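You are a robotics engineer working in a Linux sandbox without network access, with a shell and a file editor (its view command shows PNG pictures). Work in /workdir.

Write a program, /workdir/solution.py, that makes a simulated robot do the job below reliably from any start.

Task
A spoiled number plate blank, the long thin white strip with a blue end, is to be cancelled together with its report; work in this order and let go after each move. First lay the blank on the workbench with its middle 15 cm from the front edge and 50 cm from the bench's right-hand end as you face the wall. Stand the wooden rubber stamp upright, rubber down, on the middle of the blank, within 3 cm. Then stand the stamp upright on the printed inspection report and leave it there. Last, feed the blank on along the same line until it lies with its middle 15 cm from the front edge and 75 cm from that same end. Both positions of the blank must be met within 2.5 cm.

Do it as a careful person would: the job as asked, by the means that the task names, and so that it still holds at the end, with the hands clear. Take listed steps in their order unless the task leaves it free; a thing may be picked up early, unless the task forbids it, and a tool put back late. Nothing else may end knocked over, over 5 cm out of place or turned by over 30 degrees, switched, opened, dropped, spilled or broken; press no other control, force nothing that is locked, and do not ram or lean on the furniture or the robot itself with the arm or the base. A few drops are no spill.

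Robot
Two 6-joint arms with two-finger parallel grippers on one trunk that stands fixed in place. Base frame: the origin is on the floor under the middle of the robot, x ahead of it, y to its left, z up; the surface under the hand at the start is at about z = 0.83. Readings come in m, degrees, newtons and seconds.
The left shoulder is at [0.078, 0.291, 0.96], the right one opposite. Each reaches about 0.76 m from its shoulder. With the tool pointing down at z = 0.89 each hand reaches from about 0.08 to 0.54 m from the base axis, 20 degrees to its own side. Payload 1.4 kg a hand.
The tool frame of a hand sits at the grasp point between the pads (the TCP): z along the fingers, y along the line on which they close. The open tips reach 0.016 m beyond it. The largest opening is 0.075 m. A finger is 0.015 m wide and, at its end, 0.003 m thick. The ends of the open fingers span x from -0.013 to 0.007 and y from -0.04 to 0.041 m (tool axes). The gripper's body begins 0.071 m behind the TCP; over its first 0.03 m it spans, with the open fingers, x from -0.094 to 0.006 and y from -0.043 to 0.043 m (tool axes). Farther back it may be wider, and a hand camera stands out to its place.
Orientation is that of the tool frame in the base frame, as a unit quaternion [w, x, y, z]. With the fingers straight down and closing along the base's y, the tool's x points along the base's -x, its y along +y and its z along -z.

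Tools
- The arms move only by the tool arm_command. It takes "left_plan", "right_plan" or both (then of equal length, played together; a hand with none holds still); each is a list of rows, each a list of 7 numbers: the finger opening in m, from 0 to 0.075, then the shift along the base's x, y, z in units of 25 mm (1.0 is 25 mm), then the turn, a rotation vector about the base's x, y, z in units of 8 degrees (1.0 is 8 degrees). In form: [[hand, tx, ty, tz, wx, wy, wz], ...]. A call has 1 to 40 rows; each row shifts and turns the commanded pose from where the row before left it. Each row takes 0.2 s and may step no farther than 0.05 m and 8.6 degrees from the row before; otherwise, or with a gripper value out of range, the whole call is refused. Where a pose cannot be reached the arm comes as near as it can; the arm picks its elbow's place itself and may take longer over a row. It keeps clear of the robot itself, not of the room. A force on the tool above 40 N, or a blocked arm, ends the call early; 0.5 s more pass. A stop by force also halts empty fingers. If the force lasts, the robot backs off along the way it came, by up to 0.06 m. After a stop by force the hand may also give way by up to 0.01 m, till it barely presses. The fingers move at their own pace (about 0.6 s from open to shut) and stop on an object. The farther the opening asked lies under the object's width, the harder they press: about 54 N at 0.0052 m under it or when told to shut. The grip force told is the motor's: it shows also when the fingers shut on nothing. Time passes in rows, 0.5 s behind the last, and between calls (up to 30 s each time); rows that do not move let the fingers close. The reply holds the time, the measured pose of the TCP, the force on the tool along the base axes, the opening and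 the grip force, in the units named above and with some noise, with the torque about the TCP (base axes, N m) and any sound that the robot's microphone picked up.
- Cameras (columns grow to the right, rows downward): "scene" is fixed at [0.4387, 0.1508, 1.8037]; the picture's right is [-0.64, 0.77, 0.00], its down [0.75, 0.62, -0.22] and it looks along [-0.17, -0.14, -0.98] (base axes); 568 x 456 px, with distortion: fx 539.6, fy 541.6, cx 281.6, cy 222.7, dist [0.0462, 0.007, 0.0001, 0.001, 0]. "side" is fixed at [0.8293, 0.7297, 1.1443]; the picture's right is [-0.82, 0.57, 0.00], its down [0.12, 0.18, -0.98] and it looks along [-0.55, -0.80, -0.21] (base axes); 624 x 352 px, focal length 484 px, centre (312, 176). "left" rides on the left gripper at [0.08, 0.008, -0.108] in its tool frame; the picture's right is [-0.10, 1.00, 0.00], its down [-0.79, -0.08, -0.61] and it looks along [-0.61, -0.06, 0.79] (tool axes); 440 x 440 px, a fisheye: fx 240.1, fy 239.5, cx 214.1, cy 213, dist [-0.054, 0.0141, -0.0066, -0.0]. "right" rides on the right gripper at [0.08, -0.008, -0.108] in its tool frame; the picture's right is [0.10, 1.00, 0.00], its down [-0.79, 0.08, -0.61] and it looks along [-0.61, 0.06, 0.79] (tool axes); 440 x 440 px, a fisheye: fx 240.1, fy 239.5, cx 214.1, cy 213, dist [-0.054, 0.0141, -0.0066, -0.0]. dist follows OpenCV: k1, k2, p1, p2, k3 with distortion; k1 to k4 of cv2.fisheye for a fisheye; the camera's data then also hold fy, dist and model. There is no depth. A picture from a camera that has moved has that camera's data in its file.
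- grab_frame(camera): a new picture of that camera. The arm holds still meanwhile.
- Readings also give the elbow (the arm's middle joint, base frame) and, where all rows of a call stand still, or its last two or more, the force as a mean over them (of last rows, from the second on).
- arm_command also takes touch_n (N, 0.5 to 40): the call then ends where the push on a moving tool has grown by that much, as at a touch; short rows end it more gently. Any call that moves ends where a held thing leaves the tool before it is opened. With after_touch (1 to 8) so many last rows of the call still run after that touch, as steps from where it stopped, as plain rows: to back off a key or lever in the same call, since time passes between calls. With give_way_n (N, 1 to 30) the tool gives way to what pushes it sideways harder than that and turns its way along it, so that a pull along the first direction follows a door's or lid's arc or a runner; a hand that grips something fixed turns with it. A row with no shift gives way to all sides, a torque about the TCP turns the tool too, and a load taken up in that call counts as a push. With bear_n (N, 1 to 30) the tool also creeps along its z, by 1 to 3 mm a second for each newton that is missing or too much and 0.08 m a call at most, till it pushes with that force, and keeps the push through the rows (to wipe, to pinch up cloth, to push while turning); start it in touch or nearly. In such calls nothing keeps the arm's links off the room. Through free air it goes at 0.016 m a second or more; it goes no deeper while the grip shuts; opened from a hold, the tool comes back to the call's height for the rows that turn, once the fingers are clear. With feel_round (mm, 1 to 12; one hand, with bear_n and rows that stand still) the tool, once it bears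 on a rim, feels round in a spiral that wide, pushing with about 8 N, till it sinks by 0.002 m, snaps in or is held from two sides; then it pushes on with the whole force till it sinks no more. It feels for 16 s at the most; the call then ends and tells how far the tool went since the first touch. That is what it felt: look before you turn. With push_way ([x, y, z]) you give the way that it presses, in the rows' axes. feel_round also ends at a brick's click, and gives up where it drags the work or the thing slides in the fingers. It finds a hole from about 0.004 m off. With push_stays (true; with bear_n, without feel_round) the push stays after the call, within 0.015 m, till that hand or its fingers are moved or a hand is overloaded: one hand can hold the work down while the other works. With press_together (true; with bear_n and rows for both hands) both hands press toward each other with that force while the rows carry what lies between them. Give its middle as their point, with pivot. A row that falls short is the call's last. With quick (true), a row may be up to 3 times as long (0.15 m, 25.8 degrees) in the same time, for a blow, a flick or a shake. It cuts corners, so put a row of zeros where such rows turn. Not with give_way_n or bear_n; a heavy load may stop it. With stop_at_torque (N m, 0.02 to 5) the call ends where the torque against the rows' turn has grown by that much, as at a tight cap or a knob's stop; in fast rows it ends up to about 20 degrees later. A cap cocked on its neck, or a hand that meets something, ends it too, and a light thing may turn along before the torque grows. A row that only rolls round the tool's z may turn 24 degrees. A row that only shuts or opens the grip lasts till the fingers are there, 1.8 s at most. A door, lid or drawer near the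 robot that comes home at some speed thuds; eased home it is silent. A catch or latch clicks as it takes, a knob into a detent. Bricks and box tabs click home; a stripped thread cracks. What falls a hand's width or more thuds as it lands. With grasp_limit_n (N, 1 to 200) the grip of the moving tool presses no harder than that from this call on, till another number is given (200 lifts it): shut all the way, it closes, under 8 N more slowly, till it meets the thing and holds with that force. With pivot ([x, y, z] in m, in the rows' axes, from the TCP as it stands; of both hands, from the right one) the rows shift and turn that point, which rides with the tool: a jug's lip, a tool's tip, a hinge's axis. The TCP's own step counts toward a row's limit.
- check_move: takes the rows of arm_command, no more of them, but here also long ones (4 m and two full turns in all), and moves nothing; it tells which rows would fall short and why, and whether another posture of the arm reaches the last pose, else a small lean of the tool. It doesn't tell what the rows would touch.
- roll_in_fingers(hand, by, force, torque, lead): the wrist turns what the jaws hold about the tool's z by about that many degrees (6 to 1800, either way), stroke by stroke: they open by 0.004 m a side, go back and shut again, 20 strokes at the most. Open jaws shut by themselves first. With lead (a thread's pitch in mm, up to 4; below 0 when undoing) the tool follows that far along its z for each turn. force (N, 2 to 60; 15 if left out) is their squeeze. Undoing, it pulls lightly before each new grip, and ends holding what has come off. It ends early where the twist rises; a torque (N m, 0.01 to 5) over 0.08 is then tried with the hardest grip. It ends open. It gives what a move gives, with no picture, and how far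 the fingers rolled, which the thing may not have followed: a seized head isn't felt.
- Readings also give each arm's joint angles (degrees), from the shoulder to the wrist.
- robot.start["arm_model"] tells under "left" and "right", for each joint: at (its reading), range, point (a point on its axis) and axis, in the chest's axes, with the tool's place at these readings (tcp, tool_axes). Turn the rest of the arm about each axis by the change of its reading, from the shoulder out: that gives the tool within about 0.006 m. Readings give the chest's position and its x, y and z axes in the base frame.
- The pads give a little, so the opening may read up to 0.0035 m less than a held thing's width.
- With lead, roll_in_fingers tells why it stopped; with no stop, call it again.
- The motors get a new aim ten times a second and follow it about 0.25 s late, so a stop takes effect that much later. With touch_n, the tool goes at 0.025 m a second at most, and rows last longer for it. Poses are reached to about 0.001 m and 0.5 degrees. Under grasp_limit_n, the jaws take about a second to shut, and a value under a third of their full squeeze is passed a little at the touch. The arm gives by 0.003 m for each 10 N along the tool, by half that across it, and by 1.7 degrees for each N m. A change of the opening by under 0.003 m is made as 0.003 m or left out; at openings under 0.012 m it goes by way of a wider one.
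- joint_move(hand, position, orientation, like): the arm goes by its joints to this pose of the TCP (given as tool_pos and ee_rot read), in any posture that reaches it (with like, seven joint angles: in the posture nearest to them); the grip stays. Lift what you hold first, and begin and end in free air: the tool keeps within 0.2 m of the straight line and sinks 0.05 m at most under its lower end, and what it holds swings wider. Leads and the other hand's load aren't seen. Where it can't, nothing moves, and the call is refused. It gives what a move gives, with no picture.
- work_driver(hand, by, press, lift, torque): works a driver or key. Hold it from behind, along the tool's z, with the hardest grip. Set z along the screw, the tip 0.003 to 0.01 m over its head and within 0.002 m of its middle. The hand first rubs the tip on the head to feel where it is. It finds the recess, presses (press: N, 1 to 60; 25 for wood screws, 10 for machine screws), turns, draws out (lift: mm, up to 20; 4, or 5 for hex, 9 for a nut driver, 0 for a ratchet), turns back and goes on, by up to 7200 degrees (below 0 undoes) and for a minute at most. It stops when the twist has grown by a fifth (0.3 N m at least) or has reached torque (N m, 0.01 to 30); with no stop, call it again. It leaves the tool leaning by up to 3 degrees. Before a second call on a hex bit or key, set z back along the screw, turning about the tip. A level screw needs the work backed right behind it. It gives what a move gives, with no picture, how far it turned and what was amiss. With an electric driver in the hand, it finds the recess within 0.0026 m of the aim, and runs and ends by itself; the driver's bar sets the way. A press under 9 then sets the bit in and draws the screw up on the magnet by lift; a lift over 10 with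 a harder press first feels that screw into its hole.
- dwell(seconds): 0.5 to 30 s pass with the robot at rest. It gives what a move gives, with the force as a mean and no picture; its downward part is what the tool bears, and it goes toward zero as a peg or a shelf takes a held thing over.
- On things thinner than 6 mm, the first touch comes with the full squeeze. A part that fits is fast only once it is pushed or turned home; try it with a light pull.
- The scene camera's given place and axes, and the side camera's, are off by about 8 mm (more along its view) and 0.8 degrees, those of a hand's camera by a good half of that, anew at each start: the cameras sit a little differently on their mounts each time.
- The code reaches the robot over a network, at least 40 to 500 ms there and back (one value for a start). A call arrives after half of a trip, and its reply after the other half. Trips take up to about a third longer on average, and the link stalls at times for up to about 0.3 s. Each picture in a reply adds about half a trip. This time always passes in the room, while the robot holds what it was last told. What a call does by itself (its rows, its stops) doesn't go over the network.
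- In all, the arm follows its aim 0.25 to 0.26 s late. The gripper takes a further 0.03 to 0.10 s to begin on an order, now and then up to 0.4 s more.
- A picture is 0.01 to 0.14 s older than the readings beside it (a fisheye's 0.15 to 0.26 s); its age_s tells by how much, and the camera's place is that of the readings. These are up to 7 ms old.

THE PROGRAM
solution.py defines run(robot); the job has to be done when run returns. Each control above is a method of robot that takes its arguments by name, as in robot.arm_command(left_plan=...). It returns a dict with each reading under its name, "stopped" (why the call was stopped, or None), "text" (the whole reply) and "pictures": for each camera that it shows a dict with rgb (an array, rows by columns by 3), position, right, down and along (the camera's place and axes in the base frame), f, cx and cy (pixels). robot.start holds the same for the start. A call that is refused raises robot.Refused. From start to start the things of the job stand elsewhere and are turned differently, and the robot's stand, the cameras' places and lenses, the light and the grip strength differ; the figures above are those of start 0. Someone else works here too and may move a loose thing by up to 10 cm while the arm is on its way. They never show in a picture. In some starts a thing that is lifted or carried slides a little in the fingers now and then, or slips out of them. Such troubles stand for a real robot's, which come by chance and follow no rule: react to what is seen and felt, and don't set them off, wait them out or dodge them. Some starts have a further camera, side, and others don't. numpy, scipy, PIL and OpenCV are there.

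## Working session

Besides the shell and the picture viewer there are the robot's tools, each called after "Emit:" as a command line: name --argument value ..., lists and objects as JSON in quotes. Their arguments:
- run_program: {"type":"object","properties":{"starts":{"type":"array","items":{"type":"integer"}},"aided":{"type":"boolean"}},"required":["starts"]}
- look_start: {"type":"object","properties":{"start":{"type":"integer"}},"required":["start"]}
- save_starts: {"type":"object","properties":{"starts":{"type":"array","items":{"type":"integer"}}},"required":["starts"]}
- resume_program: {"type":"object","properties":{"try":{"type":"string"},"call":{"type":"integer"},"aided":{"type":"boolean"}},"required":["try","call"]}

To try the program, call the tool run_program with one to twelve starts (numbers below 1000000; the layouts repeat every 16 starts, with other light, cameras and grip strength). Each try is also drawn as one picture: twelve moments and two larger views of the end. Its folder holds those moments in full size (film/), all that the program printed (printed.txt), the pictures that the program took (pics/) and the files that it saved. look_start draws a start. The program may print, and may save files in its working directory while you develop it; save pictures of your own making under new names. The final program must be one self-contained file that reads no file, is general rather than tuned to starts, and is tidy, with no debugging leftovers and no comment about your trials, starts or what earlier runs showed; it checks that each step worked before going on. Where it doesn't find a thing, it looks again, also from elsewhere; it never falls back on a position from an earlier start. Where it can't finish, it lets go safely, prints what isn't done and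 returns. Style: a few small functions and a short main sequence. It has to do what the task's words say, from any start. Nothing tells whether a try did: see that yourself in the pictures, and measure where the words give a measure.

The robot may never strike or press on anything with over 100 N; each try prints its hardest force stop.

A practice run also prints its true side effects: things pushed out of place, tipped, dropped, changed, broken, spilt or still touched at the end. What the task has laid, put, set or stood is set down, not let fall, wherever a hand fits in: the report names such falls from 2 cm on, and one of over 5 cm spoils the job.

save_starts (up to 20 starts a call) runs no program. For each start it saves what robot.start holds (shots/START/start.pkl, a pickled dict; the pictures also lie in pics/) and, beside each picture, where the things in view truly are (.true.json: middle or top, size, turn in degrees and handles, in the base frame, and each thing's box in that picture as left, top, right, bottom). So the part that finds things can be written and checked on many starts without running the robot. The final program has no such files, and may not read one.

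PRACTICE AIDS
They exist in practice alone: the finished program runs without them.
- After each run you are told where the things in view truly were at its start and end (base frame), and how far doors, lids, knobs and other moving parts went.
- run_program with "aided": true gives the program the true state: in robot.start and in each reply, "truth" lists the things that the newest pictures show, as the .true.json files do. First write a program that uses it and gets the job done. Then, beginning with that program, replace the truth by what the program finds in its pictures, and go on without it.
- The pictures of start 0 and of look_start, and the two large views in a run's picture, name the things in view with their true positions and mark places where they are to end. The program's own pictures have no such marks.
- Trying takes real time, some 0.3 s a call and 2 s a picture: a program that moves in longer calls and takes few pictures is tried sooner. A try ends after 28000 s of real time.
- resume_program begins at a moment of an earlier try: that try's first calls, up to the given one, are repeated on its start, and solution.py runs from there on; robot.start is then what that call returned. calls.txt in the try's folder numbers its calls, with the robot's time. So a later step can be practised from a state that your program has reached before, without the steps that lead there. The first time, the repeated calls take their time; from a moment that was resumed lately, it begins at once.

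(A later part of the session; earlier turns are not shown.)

View /tmp/m_scene0.png

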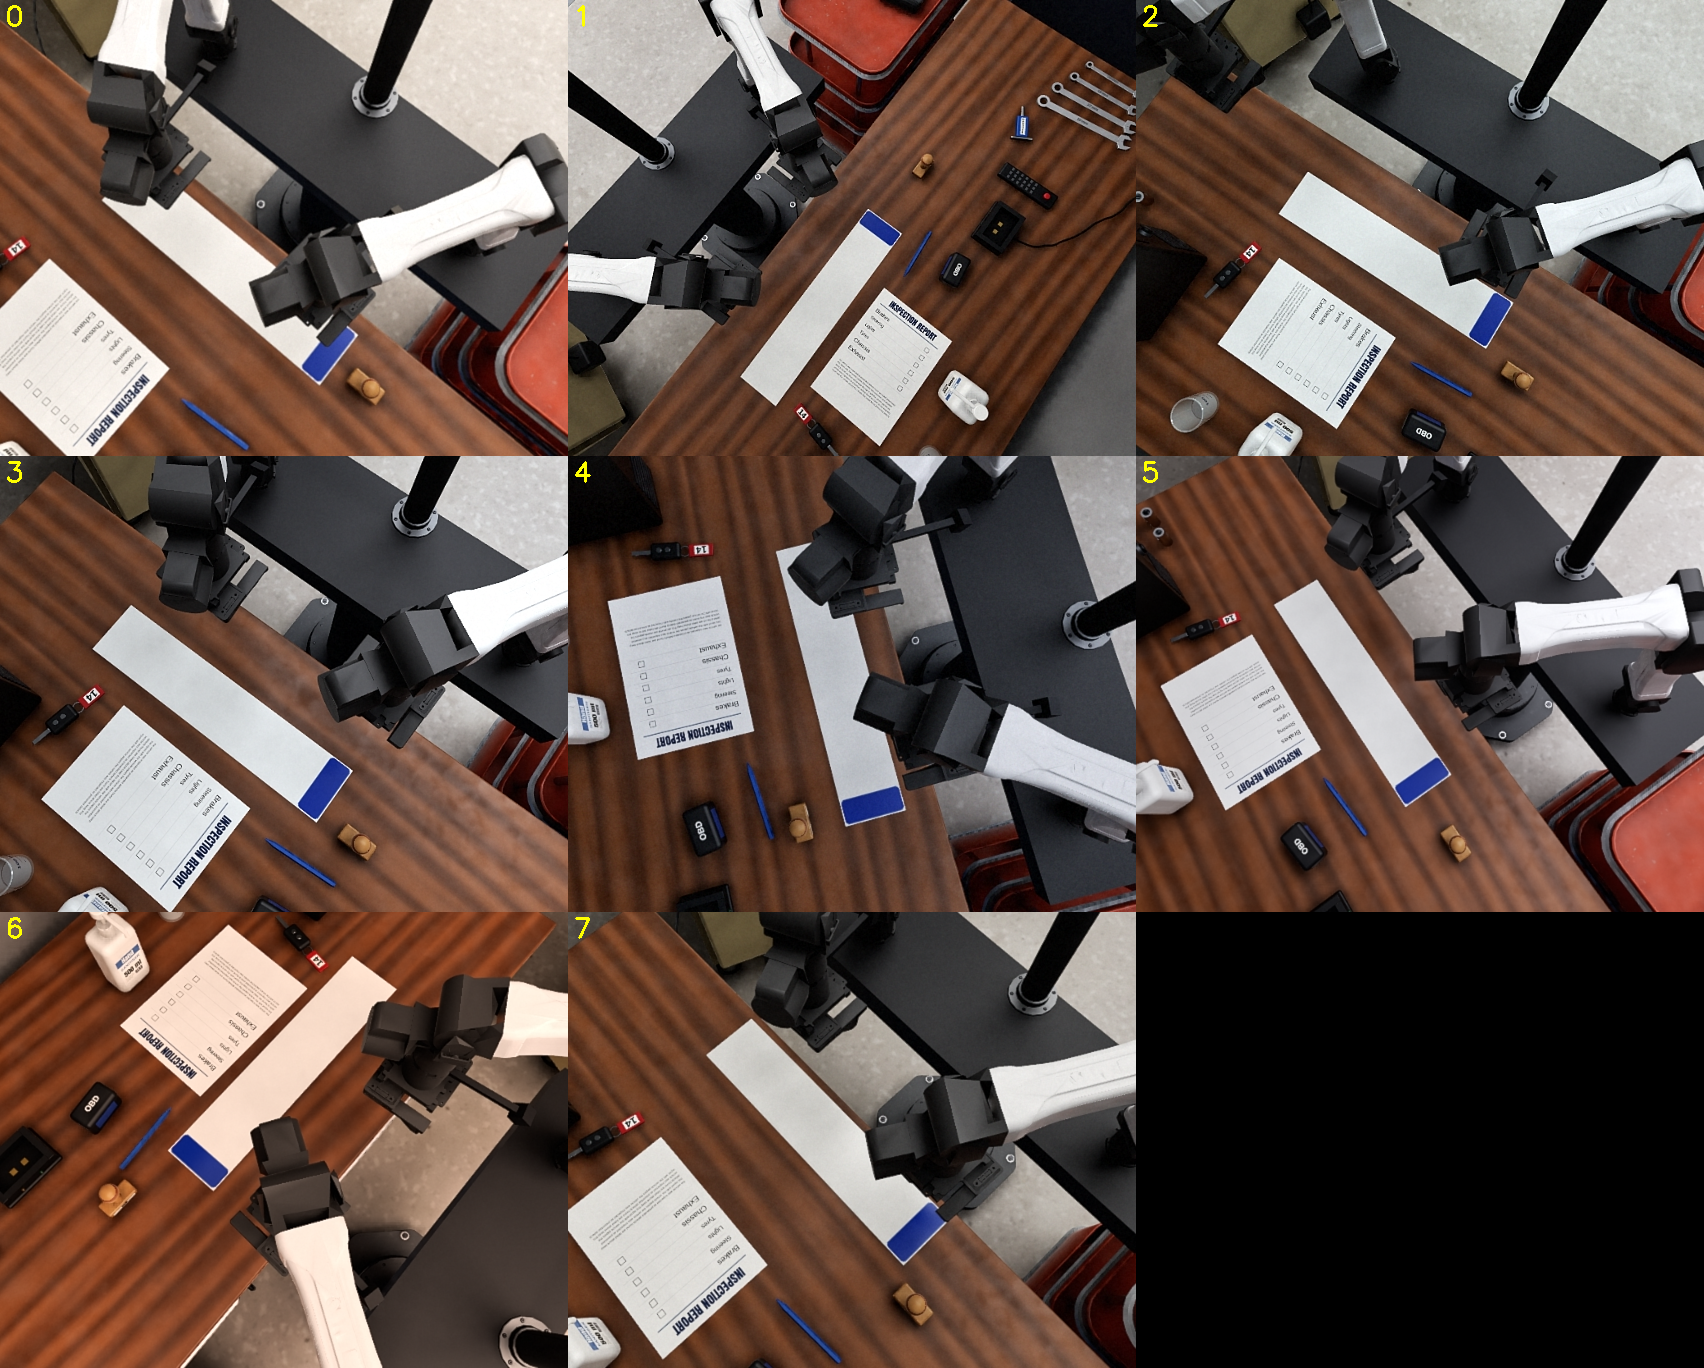

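View /tmp/m_scene1.png

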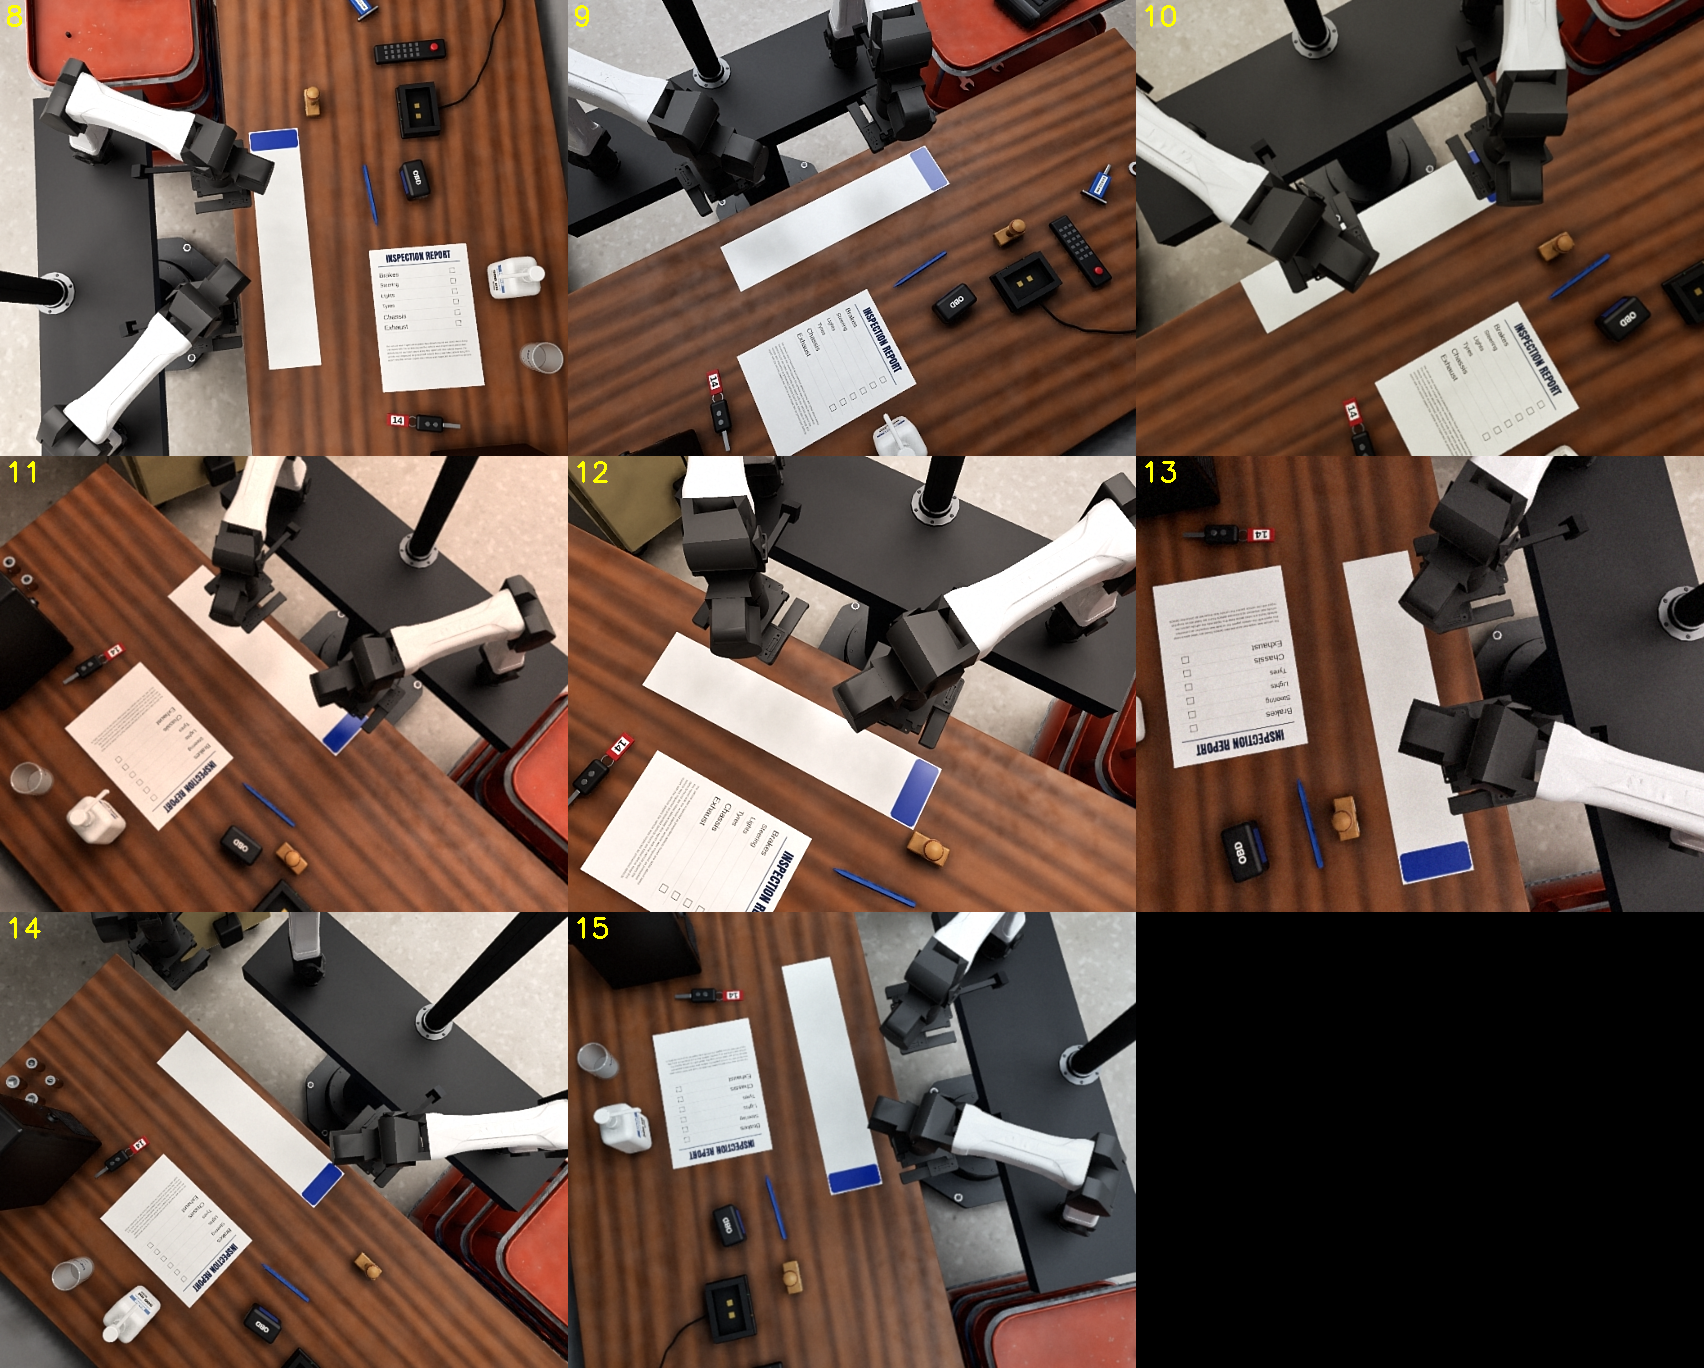

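```bash
cd /workdir; python3 -c "
import json,glob,pickle
for s in range(16):
    T={}
    for f in glob.glob(f'shots/{s}/pics/*.true.json'):
        j=json.load(open(f))
        for t in j['things']: T[t['name']]=t
    d=pickle.load(open(f'shots/{s}/start.pkl','rb'))
    print(s,list(d['pictures']),d['left_tool_pos'],d['right_tool_pos'],d['chest position'],d['pictures']['scene']['position'])
    for n in ['workbench top','plate blank','rubber stamp','report sheet']:
        t=T.get(n,{}); print('    ',n,t.get('centre',t.get('top')),t.get('yaw'),t.get('size'))
    print('     ',[(n,t['centre'][:2]) for n,t in T.items() if 'centre' in t and n not in ['plate blank','rubber stamp','report sheet'] and 'drawer' not in n])
"
```

```text
0 ['scene', 'right', 'left', 'side'] [0.2938, 0.155, 0.9953] [0.2928, -0.1584, 0.9952] [-0.0002, 0.0001, 0.9598] [0.4387 0.1508 1.8037]
     workbench top [0.655, 0.1, 0.83] -90.0 [1.54, 0.68]
     plate blank [0.378, -0.01, 0.831] -90.0 [0.52, 0.11, 0.001]
     rubber stamp [0.384, 0.311, 0.869] -90.0 [0.062, 0.032, 0.078]
     report sheet [0.68, -0.12, 0.83] None None
      [('pen', [0.595, 0.15]), ('diagnostic adapter', [0.69, 0.17]), ('car key', [0.646, -0.333]), ('computer power key', [0.642, -0.445])]
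1 ['scene', 'right', 'left', 'side'] [0.289, 0.1664, 0.9956] [0.3103, -0.1191, 0.9955] [-0.0001, -0.0001, 0.9599] [0.5547 0.0074 1.8242]
     workbench top [0.705, 0.15, 0.83] -90.0 [1.54, 0.68]
     plate blank [0.528, -0.04, 0.831] -90.0 [0.52, 0.11, 0.001]
     rubber stamp [0.522, 0.398, 0.869] -90.0 [0.062, 0.032, 0.078]
     report sheet [0.73, -0.07, 0.83] None None
      [('pen', [0.645, 0.2])]
2 ['scene', 'right', 'left', 'side'] [0.2575, 0.0877, 0.9956] [0.2529, -0.4697, 1.0177] [-0.0001, 0.0002, 0.9599] [0.4326 0.025  1.8265]
     workbench top [0.605, 0.1, 0.83] -90.0 [1.54, 0.68]
     plate blank [0.391, -0.062, 0.831] -90.0 [0.52, 0.11, 0.001]
     rubber stamp [0.457, 0.275, 0.869] -90.0 [0.062, 0.032, 0.078]
     report sheet [0.63, -0.12, 0.83] None None
      [('pen', [0.545, 0.15]), ('computer power key', [0.592, -0.445]), ('socket', [0.63, -0.63]), ('diagnostic adapter', [0.64, 0.17]), ('car key', [0.596, -0.333]), ('small computer', [0.7, -0.445])]
3 ['scene', 'right', 'left', 'side'] [0.2994, 0.1443, 1.0286] [0.2995, -0.1486, 1.0258] [0.0001, 0.0001, 0.9599] [0.5372 0.1322 1.7589]
     workbench top [0.655, 0.15, 0.83] -90.0 [1.54, 0.68]
     plate blank [0.472, -0.074, 0.831] -90.0 [0.52, 0.11, 0.001]
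     rubber stamp [0.511, 0.258, 0.869] -90.0 [0.062, 0.032, 0.078]
     report sheet [0.68, -0.07, 0.83] None None
      [('pen', [0.595, 0.2]), ('car key', [0.646, -0.283]), ('computer power key', [0.642, -0.395]), ('diagnostic adapter', [0.69, 0.22])]
4 ['scene', 'right', 'left', 'side'] [0.2627, 0.0952, 1.0287] [0.3052, -0.1342, 1.0154] [-0.0, -0.0, 0.96] [0.4186 0.1068 1.7286]
     workbench top [0.655, 0.1, 0.83] -90.0 [1.54, 0.68]
     plate blank [0.405, -0.027, 0.831] -90.0 [0.52, 0.11, 0.001]
     rubber stamp [0.533, 0.205, 0.869] -90.0 [0.062, 0.032, 0.078]
     report sheet [0.68, -0.12, 0.83] None None
      [('pen', [0.595, 0.15]), ('car key', [0.646, -0.333])]
5 ['scene', 'right', 'left', 'side'] [0.3059, 0.1309, 0.996] [0.2931, -0.1577, 0.9955] [0.0002, -0.0001, 0.96] [0.5415 0.2463 1.774 ]
     workbench top [0.705, 0.1, 0.83] -90.0 [1.54, 0.68]
     plate blank [0.494, -0.041, 0.831] -90.0 [0.52, 0.11, 0.001]
     rubber stamp [0.507, 0.326, 0.869] -90.0 [0.062, 0.032, 0.078]
     report sheet [0.73, -0.12, 0.83] None None
      [('pen', [0.645, 0.15])]
6 ['scene', 'right', 'left', 'side'] [0.3105, 0.1177, 0.9959] [0.298, -0.1543, 0.996] [0.0, -0.0002, 0.96] [0.3146 0.1845 1.7554]
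     workbench top [0.705, 0.1, 0.83] -90.0 [1.54, 0.68]
     plate blank [0.546, -0.118, 0.831] -90.0 [0.52, 0.11, 0.001]
     rubber stamp [0.603, 0.258, 0.869] -90.0 [0.062, 0.032, 0.078]
     report sheet [0.73, -0.12, 0.83] None None
      [('pen', [0.645, 0.15])]
7 ['scene', 'right', 'left', 'side'] [0.3122, 0.1189, 0.9958] [0.2845, -0.1718, 0.9951] [0.0002, -0.0, 0.9601] [0.5532 0.1756 1.7426]
     workbench top [0.705, 0.1, 0.83] -90.0 [1.54, 0.68]
     plate blank [0.41, -0.076, 0.831] -90.0 [0.52, 0.11, 0.001]
     rubber stamp [0.497, 0.236, 0.869] -90.0 [0.062, 0.032, 0.078]
     report sheet [0.73, -0.12, 0.83] None None
      [('pen', [0.645, 0.15])]
8 ['scene', 'right', 'left', 'side'] [0.2956, 0.1524, 1.0236] [0.2597, -0.0853, 0.9955] [-0.0001, -0.0001, 0.9601] [ 0.4385 -0.1112  2.1526]
     workbench top [0.705, 0.1, 0.83] -90.0 [1.54, 0.68]
     plate blank [0.445, 0.06, 0.831] -90.0 [0.52, 0.11, 0.001]
     rubber stamp [0.538, 0.372, 0.869] -90.0 [0.062, 0.032, 0.078]
     report sheet [0.73, -0.12, 0.83] None None
      [('pen', [0.645, 0.15])]
9 ['scene', 'right', 'left', 'side'] [0.3171, 0.237, 1.0286] [0.2629, -0.0749, 0.9951] [-0.0, -0.0, 0.9601] [ 0.6886 -0.024   1.7665]
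     workbench top [0.655, 0.15, 0.83] -90.0 [1.54, 0.68]
     plate blank [0.402, 0.103, 0.831] -90.0 [0.52, 0.11, 0.001]
     rubber stamp [0.619, 0.409, 0.869] -90.0 [0.062, 0.032, 0.078]
     report sheet [0.68, -0.07, 0.83] None None
      [('pen', [0.595, 0.2]), ('diagnostic adapter', [0.69, 0.22])]
10 ['scene', 'right', 'left', 'side'] [0.3074, 0.1286, 0.996] [0.3018, -0.1511, 0.9993] [-0.0001, 0.0001, 0.9601] [ 0.479  -0.0701  1.7468]
     workbench top [0.655, 0.15, 0.83] -90.0 [1.54, 0.68]
     plate blank [0.345, -0.084, 0.831] -90.0 [0.52, 0.11, 0.001]
     rubber stamp [0.527, 0.192, 0.869] -90.0 [0.062, 0.032, 0.078]
     report sheet [0.68, -0.07, 0.83] None None
      [('pen', [0.595, 0.2]), ('car key', [0.646, -0.283]), ('diagnostic adapter', [0.69, 0.22]), ('computer power key', [0.642, -0.395])]
11 ['scene', 'right', 'left', 'side'] [0.3017, 0.1402, 0.9959] [0.3083, -0.1281, 0.9963] [-0.0001, -0.0, 0.9599] [0.6672 0.2312 2.1129]
     workbench top [0.655, 0.1, 0.83] -90.0 [1.54, 0.68]
     plate blank [0.369, -0.077, 0.831] -90.0 [0.52, 0.11, 0.001]
     rubber stamp [0.638, 0.259, 0.869] -90.0 [0.062, 0.032, 0.078]
     report sheet [0.68, -0.12, 0.83] None None
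      [('pen', [0.595, 0.15]), ('diagnostic adapter', [0.69, 0.17]), ('car key', [0.646, -0.333])]
12 ['scene', 'right', 'left', 'side'] [0.3123, 0.1125, 0.9959] [0.3073, -0.1261, 0.9954] [0.0001, 0.0001, 0.9598] [0.5387 0.1096 1.7392]
     workbench top [0.655, 0.15, 0.83] -90.0 [1.54, 0.68]
     plate blank [0.435, -0.041, 0.831] -90.0 [0.52, 0.11, 0.001]
     rubber stamp [0.505, 0.251, 0.869] -90.0 [0.062, 0.032, 0.078]
     report sheet [0.68, -0.07, 0.83] None None
      [('pen', [0.595, 0.2]), ('car key', [0.646, -0.283]), ('diagnostic adapter', [0.69, 0.22]), ('computer power key', [0.642, -0.395])]
13 ['scene', 'right', 'left', 'side'] [0.2952, 0.1527, 0.9955] [0.2659, -0.0653, 0.9954] [-0.0001, -0.0, 0.9601] [0.42   0.16   1.7574]
     workbench top [0.655, 0.15, 0.83] -90.0 [1.54, 0.68]
     plate blank [0.416, 0.059, 0.831] -90.0 [0.52, 0.11, 0.001]
     rubber stamp [0.537, 0.205, 0.869] -90.0 [0.062, 0.032, 0.078]
     report sheet [0.68, -0.07, 0.83] None None
      [('pen', [0.595, 0.2]), ('diagnostic adapter', [0.69, 0.22])]
14 ['scene', 'right', 'left', 'side'] [0.2631, 0.0691, 0.996] [0.252, -0.4776, 0.9937] [0.0001, -0.0001, 0.9602] [ 0.4653 -0.0264  1.8579]
     workbench top [0.705, 0.1, 0.83] -90.0 [1.54, 0.68]
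     plate blank [0.418, -0.173, 0.831] -90.0 [0.52, 0.11, 0.001]
     rubber stamp [0.487, 0.267, 0.869] -90.0 [0.062, 0.032, 0.078]
     report sheet [0.73, -0.12, 0.83] None None
      [('pen', [0.645, 0.15]), ('computer power key', [0.692, -0.445])]
15 ['scene', 'right', 'left', 'side'] [0.3125, 0.1131, 0.9962] [0.2554, -0.0988, 1.0273] [-0.0001, -0.0001, 0.9599] [0.5294 0.2621 2.1235]
     workbench top [0.705, 0.1, 0.83] -90.0 [1.54, 0.68]
     plate blank [0.472, -0.108, 0.831] -90.0 [0.52, 0.11, 0.001]
     rubber stamp [0.638, 0.297, 0.869] -90.0 [0.062, 0.032, 0.078]
     report sheet [0.73, -0.12, 0.83] None None
      [('pen', [0.645, 0.15])]
```

View /tmp/m_right0.png

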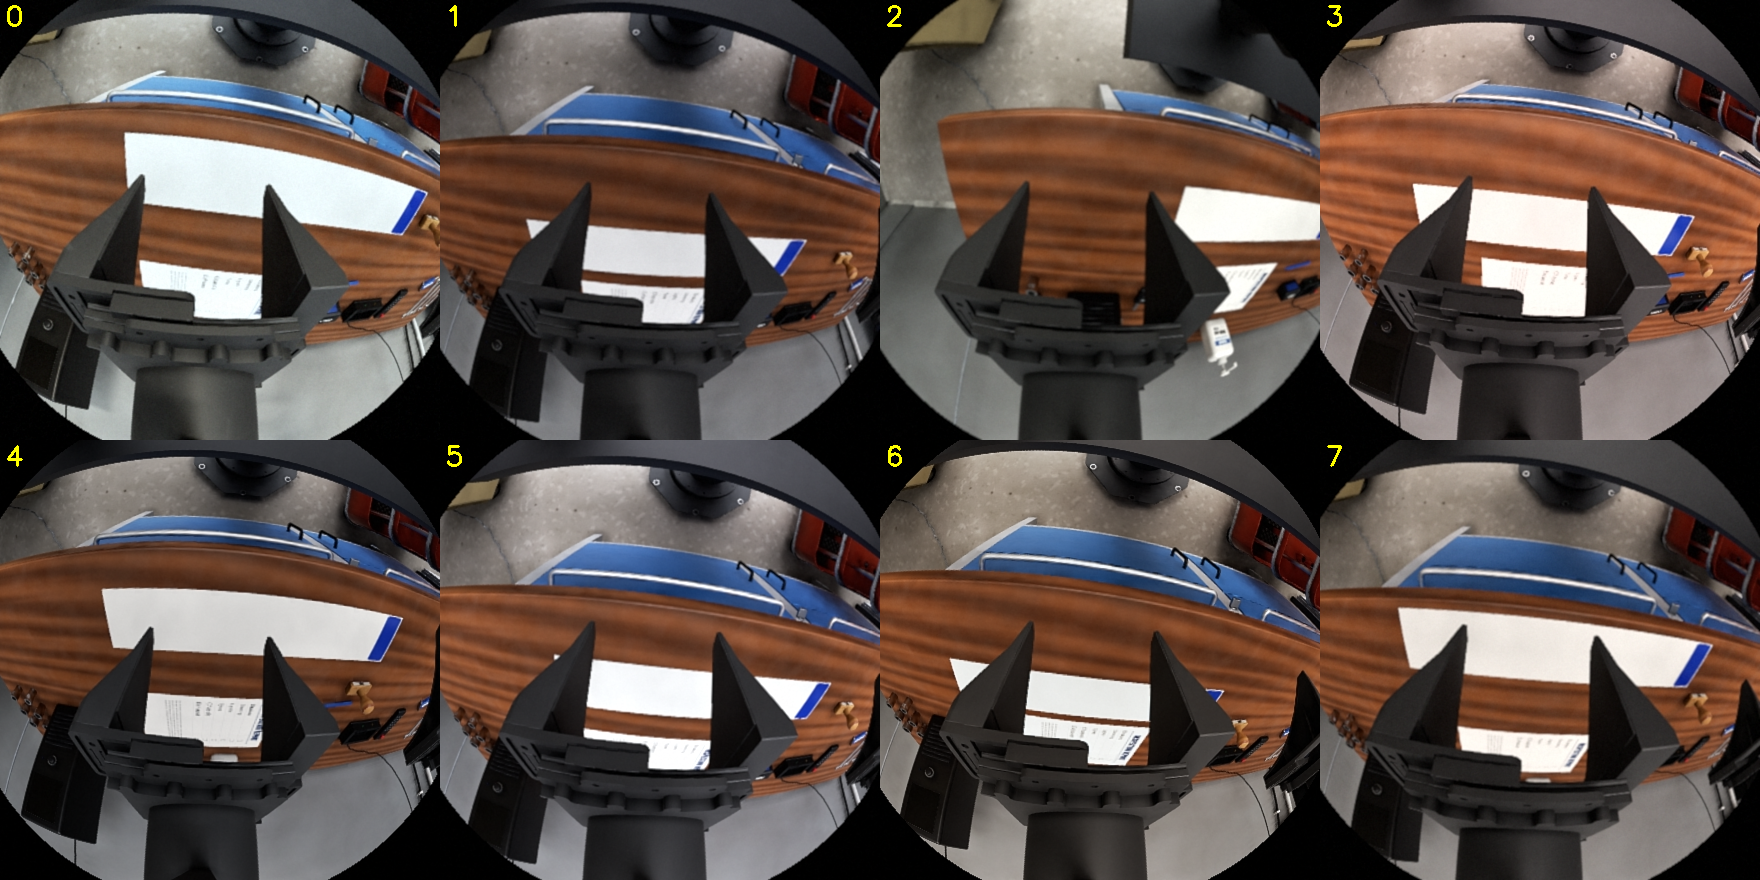

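```bash
cd /workdir; cat > kin.py <<'E'
import pickle,numpy as np
from scipy.spatial.transform import Rotation as Rot
from scipy.optimize import least_squares
D=pickle.load(open('/workdir/shots/0/start.pkl','rb'))
CH=np.array(D['chest position'])
def fk(h,q,links=False):
    m=D['arm_model'][h]; R=np.eye(3); t=np.zeros(3); pts=[]
    for i in range(7):
        a=np.array(m['axis'][i]); p=np.array(m['point'][i])
        pts.append(R@p+t+CH)
        if not a.any(): continue
        r=Rot.from_rotvec(a/np.linalg.norm(a)*np.radians(q[i]-m['at'][i])).as_matrix()
        t=R@(p-r@p)+t; R=R@r
    P=R@np.array(m['tcp'])+t+CH; O=R@np.array(m['tool_axes']).T
    return (P,O,pts) if links else (P,O)
def ori(yaw,pitch,roll=0):
    return Rot.from_euler('z',yaw,degrees=True).as_matrix()@Rot.from_euler('y',-pitch,degrees=True).as_matrix()@np.diag([-1,1,-1.])@Rot.from_euler('z',roll,degrees=True).as_matrix()
def ik(h,P,O):
    m=D['arm_model'][h]; idx=[0,1,3,4,5,6]; rg=np.array(m['range'])[idx]
    def f(x):
        q=np.zeros(7); q[idx]=x; p,o=fk(h,q)
        return np.r_[p-P,0.2*Rot.from_matrix(o@O.T).as_rotvec()]
    r=least_squares(f,np.array(m['at'])[idx],bounds=(rg[:,0],rg[:,1]))
    return np.linalg.norm(r.fun),r.x
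if __name__=='__main__':
    print(fk('left',D['left_joint angles']))
    def show(h,P,yaw):
        s=''
        for pitch in (0,15,25,35,45,50,55,60,70):
            e,q=ik(h,np.array(P),ori(yaw,pitch)); s+=f' {pitch}:'+(f'ok({q[2]:.0f})' if e<1e-3 else '--')
        print(h,P,yaw,s)
    for P in [(0.546,-0.118,.846),(0.49,-0.2,.846),(0.49,0.05,.846),(0.49,-0.1,.846),(0.345,-0.084,.846),(0.3,-0.2,.846),(0.4,0.1,.846)]:
        show('right',P,0); show('left',P,0)
    for P in [(0.638,0.26,.893),(0.62,0.41,.893),(0.384,0.311,.893),(0.49,-0.2,.893),(0.39,-0.2,.893),(0.44,-0.15,.893),(0.73,-0.12,.893),(0.73,-0.07,.893),(0.68,-0.07,.893),(0.63,-0.12,.893)]:
        for h,sy in (('left',.3),('right',-.3)):
            if h=='right' and P[1]>0.1: continue
            show(h,P,round(np.degrees(np.arctan2(P[1]-sy,P[0]-0.06))))
E
python3 kin.py
```

```text
(array([0.29369484, 0.15486935, 0.99499096]), array([[-1.00000769,  0.00180328, -0.00480108],
       [ 0.00180333,  0.99999958, -0.00143075],
       [ 0.00480048, -0.00142824, -1.00000728]]))
right (0.546, -0.118, 0.846) 0  0:-- 15:ok(44) 25:ok(69) 35:ok(85) 45:ok(99) 50:ok(105) 55:ok(110) 60:ok(115) 70:ok(122)
left (0.546, -0.118, 0.846) 0  0:-- 15:-- 25:-- 35:-- 45:-- 50:ok(31) 55:ok(46) 60:ok(56) 70:ok(69)
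right (0.49, -0.2, 0.846) 0  0:ok(56) 15:ok(84) 25:ok(98) 35:ok(111) 45:ok(123) 50:ok(128) 55:ok(133) 60:ok(137) 70:ok(144)
left (0.49, -0.2, 0.846) 0  0:-- 15:-- 25:-- 35:-- 45:-- 50:-- 55:-- 60:-- 70:ok(44)
right (0.49, 0.05, 0.846) 0  0:-- 15:-- 25:ok(40) 35:ok(63) 45:ok(77) 50:ok(84) 55:ok(89) 60:ok(94) 70:ok(102)
left (0.49, 0.05, 0.846) 0  0:-- 15:ok(58) 25:ok(76) 35:ok(90) 45:ok(102) 50:ok(107) 55:ok(112) 60:ok(117) 70:ok(124)
right (0.49, -0.1, 0.846) 0  0:ok(31) 15:ok(70) 25:ok(86) 35:ok(99) 45:ok(111) 50:ok(116) 55:ok(121) 60:ok(125) 70:ok(132)
left (0.49, -0.1, 0.846) 0  0:-- 15:-- 25:-- 35:ok(36) 45:ok(59) 50:ok(66) 55:ok(73) 60:ok(79) 70:ok(88)
right (0.345, -0.084, 0.846) 0  0:ok(94) 15:ok(109) 25:ok(119) 35:ok(127) 45:ok(136) 50:ok(140) 55:ok(143) 60:ok(147) 70:ok(153)
left (0.345, -0.084, 0.846) 0  0:ok(41) 15:ok(65) 25:ok(76) 35:ok(86) 45:ok(94) 50:ok(98) 55:ok(101) 60:ok(105) 70:ok(111)
right (0.3, -0.2, 0.846) 0  0:ok(120) 15:ok(134) 25:ok(143) 35:ok(152) 45:ok(161) 50:ok(165) 55:ok(169) 60:ok(173) 70:--
left (0.3, -0.2, 0.846) 0  0:-- 15:-- 25:-- 35:ok(33) 45:ok(48) 50:ok(53) 55:ok(57) 60:ok(61) 70:ok(69)
right (0.4, 0.1, 0.846) 0  0:-- 15:ok(33) 25:ok(55) 35:ok(70) 45:ok(81) 50:ok(86) 55:ok(90) 60:ok(94) 70:ok(102)
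left (0.4, 0.1, 0.846) 0  0:ok(80) 15:ok(99) 25:ok(110) 35:ok(120) 45:ok(130) 50:ok(134) 55:ok(138) 60:ok(142) 70:ok(149)
left (0.638, 0.26, 0.893) -4  0:-- 15:-- 25:-- 35:ok(55) 45:ok(76) 50:ok(84) 55:ok(91) 60:ok(97) 70:ok(107)
left (0.62, 0.41, 0.893) 11  0:-- 15:-- 25:ok(14) 35:ok(60) 45:ok(80) 50:ok(87) 55:ok(94) 60:ok(100) 70:ok(110)
left (0.384, 0.311, 0.893) 2  0:ok(96) 15:ok(113) 25:ok(124) 35:ok(135) 45:ok(145) 50:ok(150) 55:ok(155) 60:ok(160) 70:ok(169)
left (0.49, -0.2, 0.893) -49  0:-- 15:-- 25:-- 35:-- 45:-- 50:ok(44) 55:ok(57) 60:ok(66) 70:ok(80)
right (0.49, -0.2, 0.893) 13  0:ok(45) 15:ok(77) 25:ok(93) 35:ok(107) 45:ok(119) 50:ok(125) 55:ok(130) 60:ok(135) 70:ok(144)
left (0.39, -0.2, 0.893) -57  0:-- 15:-- 25:-- 35:ok(41) 45:ok(68) 50:ok(77) 55:ok(84) 60:ok(91) 70:ok(101)
right (0.39, -0.2, 0.893) 17  0:ok(89) 15:ok(108) 25:ok(119) 35:ok(130) 45:ok(141) 50:ok(146) 55:ok(151) 60:ok(156) 70:ok(165)
left (0.44, -0.15, 0.893) -50  0:-- 15:-- 25:-- 35:ok(49) 45:ok(72) 50:ok(81) 55:ok(88) 60:ok(94) 70:ok(104)
right (0.44, -0.15, 0.893) 22  0:ok(65) 15:ok(89) 25:ok(103) 35:ok(115) 45:ok(127) 50:ok(133) 55:ok(138) 60:ok(143) 70:ok(151)
left (0.73, -0.12, 0.893) -32  0:-- 15:-- 25:-- 35:-- 45:-- 50:-- 55:-- 60:-- 70:--
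right (0.73, -0.12, 0.893) 15  0:-- 15:-- 25:-- 35:-- 45:-- 50:-- 55:ok(25) 60:ok(46) 70:ok(64)
left (0.73, -0.07, 0.893) -29  0:-- 15:-- 25:-- 35:-- 45:-- 50:-- 55:-- 60:-- 70:--
right (0.73, -0.07, 0.893) 19  0:-- 15:-- 25:-- 35:-- 45:-- 50:-- 55:-- 60:ok(30) 70:ok(56)
left (0.68, -0.07, 0.893) -31  0:-- 15:-- 25:-- 35:-- 45:-- 50:-- 55:-- 60:-- 70:ok(47)
right (0.68, -0.07, 0.893) 20  0:-- 15:-- 25:-- 35:-- 45:-- 50:ok(42) 55:ok(56) 60:ok(66) 70:ok(79)
left (0.63, -0.12, 0.893) -36  0:-- 15:-- 25:-- 35:-- 45:-- 50:-- 55:-- 60:ok(31) 70:ok(56)
right (0.63, -0.12, 0.893) 18  0:-- 15:-- 25:-- 35:ok(42) 45:ok(68) 50:ok(77) 55:ok(85) 60:ok(91) 70:ok(102)
```

```bash
cd /workdir; cat > base.py <<'E'
import numpy as np, cv2, pickle
from scipy.spatial.transform import Rotation as Rot
OPEN=0.075
SH={'left':np.array([0.06,0.3]),'right':np.array([0.06,-0.3])}
def ori(yaw,pitch,roll=0):
    return Rot.from_euler('ZYZ',[yaw,180-pitch,roll],degrees=True)
class B:
    def __init__(s,robot):
        s.r=robot; s.st=dict(robot.start); s.grip={'left':OPEN,'right':OPEN}; s.T={}; s.upd(robot.start); s.n=0
    def upd(s,rep):
        s.st.update(rep)
        tr=rep.get('truth')
        if tr:
            for t in (tr['things'] if isinstance(tr,dict) and 'things' in tr else tr):
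                s.T[t['name']]=t
        return rep
    def pose(s,h):
        q=s.st[h+'_ee_rot']; return np.array(s.st[h+'_tool_pos']),Rot.from_quat([q[1],q[2],q[3],q[0]])
    def rows(s,h,P,O=None,step=0.03,turn=7):
        p,o=s.pose(h); d=np.array(P)-p; w=np.zeros(3) if O is None else (O*o.inv()).as_rotvec(degrees=True)
        n=max(1,int(np.ceil(max(np.linalg.norm(d)/step,np.linalg.norm(w)/turn))))
        return [[s.grip[h],*(d/n/0.025),*(w/n/8)]]*n
    def cmd(s,h,rows,**k):
        rep=s.upd(s.r.arm_command(**{h+'_plan':[[float(v) for v in r] for r in rows]},**k))
        print(h,len(rows),k,'->',rep['clock'],rep[h+'_tool_pos'],np.round(s.pose(h)[1].as_euler('ZYZ',degrees=True),1),'F',rep[h+'_wrist_force'],'w',rep[h+'_grip_width'],rep[h+'_finger_force'],rep['stopped'],list(rep.get('pictures',{})))
        return rep
    def go(s,h,P,O=None,step=0.03,**k):
        return s.cmd(h,s.rows(h,P,O,step),**k)
    def fingers(s,h,w,**k):
        s.grip[h]=w; return s.cmd(h,[[w,0,0,0,0,0,0]],**k)
    def pic(s,c,tag=''):
        rep=s.upd(s.r.grab_frame(camera=c)); p=rep['pictures'][c]
        pickle.dump((p,dict(s.T)),open(f'p{s.n:02d}_{c}_{tag}.pkl','wb')); s.n+=1
        return p
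E
cat > exp.py <<'E'
def run(robot):
    b=B(robot)
    print(type(robot.start.get('truth')))
    top=b.T['workbench top']['top']; front=top[0]-0.365; end=top[1]-0.8
    b.go('right',(0.27,-0.52,1.05),ori(0,0)); b.go('left',(0.25,0.45,1.05),ori(0,0))
    b.pic('right','corner'); b.pic('scene'); b.pic('left')
    c=np.array(b.T['plate blank']['centre']); print(b.T['plate blank'])
    b.go('right',(c[0]-0.01,c[1],1.0),ori(0,30)); b.pic('right','above')
    b.go('right',(c[0]-0.01,c[1],0.865),ori(0,30))
    rep=b.go('right',(c[0]-0.01,c[1],0.835),step=0.003,touch_n=3); print(rep['text'])
    p,_=b.pose('right'); g=np.array([front+0.15,end+0.5])
    rep=b.go('right',(p[0]+g[0]-c[0],p[1]+g[1]-c[1],p[2]),step=0.01,bear_n=6); print(rep['text'])
    p,_=b.pose('right')
    b.go('right',p+[0,0,0.15]); b.pic('right','after'); print(b.T['plate blank'],g)
    b.go('right',(0.27,-0.52,1.05),ori(0,0))
    s=np.array(b.T['rubber stamp']['centre']); az=np.degrees(np.arctan2(s[1]-.3,s[0]-.06))
    O=ori(az,55); z=O.apply([0,0,1]); k=np.array([s[0],s[1],0.893])
    b.go('left',k-0.10*z+[0,0,0.03],O); b.pic('left','pre'); b.pic('side')
    b.go('left',k-0.05*z,O); b.pic('left','pre2')
    b.go('left',k,O,step=0.01); b.pic('left','at'); b.pic('side')
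    rep=b.fingers('left',0.0,grasp_limit_n=30); print(rep['text']); b.pic('left','shut')
    b.go('left',k+[0,0,0.02],step=0.01); b.pic('left','lift'); b.pic('side'); print(b.T['rubber stamp'])
    c=np.array(b.T['plate blank']['centre']); az2=np.degrees(np.arctan2(c[1]-.3,c[0]-.06))
    b.go('left',(c[0],c[1],0.913),ori(az2,55),step=0.02); b.pic('left','over'); b.pic('side'); print(b.T['rubber stamp'])
    rep=b.go('left',(c[0],c[1],0.88),step=0.003,touch_n=2); print(rep['text'])
    b.fingers('left',OPEN); p,o=b.pose('left'); b.go('left',p-0.08*o.apply([0,0,1])); b.pic('left','rel'); print(b.T['rubber stamp'])
    b.go('left',(0.25,0.45,1.05),ori(0,0))
    s=np.array(b.T['rubber stamp']['centre']); az=np.degrees(np.arctan2(s[1]+.3,s[0]-.06))
    O=ori(az,58); z=O.apply([0,0,1]); k=np.array([s[0],s[1],0.893])
    b.go('right',k-0.06*z+[0,0,0.05],O); b.pic('right','pre'); b.pic('side')
    b.go('right',k,O,step=0.01); b.pic('right','at'); b.pic('side')
    rep=b.fingers('right',0.0,grasp_limit_n=30)
    b.go('right',k+[0,0,0.02],step=0.01)
    c=np.array(b.T['report sheet']['centre']); az2=np.degrees(np.arctan2(c[1]+.3,c[0]-.06))
    b.go('right',(c[0],c[1],0.913),ori(az2,58),step=0.02); b.pic('right','over'); b.pic('side'); print(b.T['rubber stamp'])
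    rep=b.go('right',(c[0],c[1],0.88),step=0.003,touch_n=2); print(rep['text'])
    b.fingers('right',OPEN); p,o=b.pose('right'); b.go('right',p-0.08*o.apply([0,0,1])); b.pic('right','rel'); print(b.T['rubber stamp'])
    b.go('right',(0.27,-0.52,1.05),ori(0,0)); b.pic('scene')
E
cat base.py exp.py > solution.py; python3 -c "
from base import *
print(ori(20,30).as_matrix().round(2)); import kin; print(kin.ori(20,30).round(2))"
```

```text
[[-0.81 -0.34  0.47]
 [-0.3   0.94  0.17]
 [-0.5   0.   -0.87]]
[[-0.81 -0.34  0.47]
 [-0.3   0.94  0.17]
 [-0.5   0.   -0.87]]
```

Emit:
run_program --starts '[0]' --aided true

```text
start 0: the program ran to its end; ended at 68 s after 51 calls; force stops 0; side effects: rubber stamp was let fall 3 cm into its place; picture: runs/002_start0/film.png
truly, at the start (base frame, m): plate blank middle [0.378, -0.01, 0.831], turned -90.0 degrees; workbench top top [0.655, 0.1, 0.83], turned -90.0 degrees; rubber stamp middle [0.384, 0.311, 0.869], turned -90.0 degrees; report sheet middle [0.68, -0.12, 0.83], its own corners [[0.572, -0.267, 0.83], [0.782, -0.27, 0.831], [0.788, 0.026, 0.831], [0.578, 0.03, 0.83]], 100% lying open; workbench drawer lock middle [0.332, 0.172, 0.69], turned to 90.0 degrees (shut 0.0, open 90.0); pen middle [0.595, 0.15, 0.834], turned -85.0 degrees; workbench right drawer middle [0.51, -0.125, 0.654], slid to 0.0 (shut 0.0, open 0.44); diagnostic adapter middle [0.69, 0.17, 0.855], turned -82.0 degrees; car key middle [0.646, -0.333, 0.837], turned -10.0 degrees; computer power key middle [0.642, -0.445, 0.989], slid to -0.0 (shut 0.0, open 0.004)
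truly, at the end (base frame, m): plate blank middle [0.468, -0.17, 0.831], turned -90.0 degrees; workbench top top [0.655, 0.1, 0.83], turned -90.0 degrees; rubber stamp middle [0.701, -0.105, 0.869], turned -144.0 degrees; report sheet middle [0.68, -0.12, 0.83], its own corners [[0.573, -0.267, 0.83], [0.783, -0.27, 0.831], [0.787, 0.027, 0.831], [0.577, 0.03, 0.83]], 100% lying open; socket middle [0.62, -0.57, 0.849], turned -90.0 degrees; socket middle [0.62, -0.63, 0.849], turned -70.0 degrees; workbench drawer lock middle [0.332, 0.172, 0.69], turned to 90.0 degrees (shut 0.0, open 90.0); car key middle [0.646, -0.333, 0.837], turned -10.0 degrees; socket middle [0.68, -0.57, 0.849], turned -50.0 degrees
truly, parts that move: workbench drawer lock turns from 0 (shut) to 90 (open) degrees: 90 at the start, 90 to 90 on the way, 90 at the end; workbench right drawer slides from 0 (shut) to 440 (open) mm: 0 at the start, 0 to 0 on the way, 0 at the end; computer power key slides from 0 (shut) to 4 (open) mm: -0 at the start, -0 to -0 on the way, -0 at the end; workbench right door turns from 0 (shut) to 105 (open) degrees: 0 at the start, 0 to 0 on the way, 0 at the end; sanitiser pump slides from 0 (shut) to 13 (open) mm: -0 at the start, -0 to -0 on the way, -0 at the end; workbench left drawer slides from 0 (shut) to 440 (open) mm: 0 at the start, 0 to 0 on the way, 0 at the end; remote power key slides from 0 (shut) to 4 (open) mm: -0 at the start, -0 to -0 on the way, -0 at the end
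one []
right 11 {} -> 50.2 [0.4258, -0.191, 0.9785] [ 16.7 121.7   0. ] F [0.1, 0.3, 2.6] w 0.0749 0.0 None []
right 10 {} -> 53.0 [0.468, -0.1765, 0.8886] [ 16.9 122.5   0. ] F [-2.4, -0.9, -0.8] w 0.0749 0.0 None []
right 1 {'grasp_limit_n': 30} -> 56.0 [0.4685, -0.177, 0.8887] [ 16.8 122.5  -0. ] F [-1.6, 0.0, 0.7] w 0.0304 25.8 None []
right 3 {} -> 57.3 [0.4711, -0.1766, 0.9039] [ 16.8 123.7  -0. ] F [-1.6, -0.2, -3.2] w 0.0304 25.3 None []
right 11 {} -> 60.1 [0.6817, -0.1169, 0.9237] [1.630e+01 1.213e+02 1.000e-01] F [-13.1, -3.2, -0.7] w 0.03 31.7 None []
{'name': 'rubber stamp', 'centre': [0.685, -0.11, 0.904], 'size': [0.062, 0.032, 0.078], 'yaw': -140.0, 'tilt': 1, 'foot_top_z': [0.865, 0.944], 'handles': [[0.684, -0.11, 0.926]]}
right 15 {'touch_n': 2} -> 61.5 [0.6795, -0.1167, 0.9184] [1.64e+01 1.22e+02 1.00e-01] F [-1.9, -1.4, 0.8] w 0.03 32.0 stopped in row 3 (right hand): the force on the tool changed by as much as was asked; the commanded pose now lies on the row's line, as far along as the tool got []
clock: 61.5
left_tool_pos: [0.2611, 0.4021, 1.0433]
left_ee_rot: [0.04, 0.029, 0.999, -0.018]
left_wrist_force: [0.3, -0.8, -0.2]
left_wrist_torque: [-0.03, 0.02, 0.02]
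left_grip_width: 0.0749
left_finger_force: 0.0
left_joint angles: [-24.6, -2.9, 0.0, 92.3, 87.5, 86.1, -27.8]
left_elbow: [0.0659, 0.3031, 1.224]
right_tool_pos: [0.6795, -0.1167, 0.9184]
right_ee_rot: [0.48, -0.124, 0.866, 0.07]
right_wrist_force: [-1.9, -1.4, 0.8]
right_wrist_torque: [-0.01, -0.05, -0.01]
right_grip_width: 0.03
right_finger_force: 32.0
right_joint angles: [16.5, 48.8, 0.0, 66.7, 6.5, 90.1, 0.1]
right_elbow: [0.2701, -0.2381, 1.134]
right joints allow a turn about the tool's z of: [120.0, -120.0]
chest position: [-0.0002, 0.0001, 0.9598]
chest axes: [[1.0, 0.0, 0.0], [0.0, 1.0, 0.0], [0.0, 0.0, 1.0]]
stopped in row 3 (right hand): the force on the tool changed by as much as was asked; the commanded pose now lies on the row's line, as far along as the tool got
right 1 {} -> 62.7 [0.6795, -0.1167, 0.9183] [1.64e+01 1.22e+02 1.00e-01] F [-3.8, -0.8, -0.2] w 0.0749 0.1 None []
right 3 {} -> 63.9 [0.6189, -0.1358, 0.9576] [ 16.5 122.2   0.2] F [8.9, 2.9, 0.6] w 0.0749 0.1 None []
{'name': 'rubber stamp', 'centre': [0.701, -0.105, 0.869], 'size': [0.062, 0.032, 0.078], 'yaw': -144.0, 'tilt': 0, 'foot_top_z': [0.83, 0.908], 'handles': [[0.701, -0.105, 0.891]]}
right 18 {} -> 68.0 [0.299, -0.4813, 1.0449] [  6.7 173.5   5.5] F [-2.2, 2.8, -1.9] w 0.0749 0.1 None []
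```

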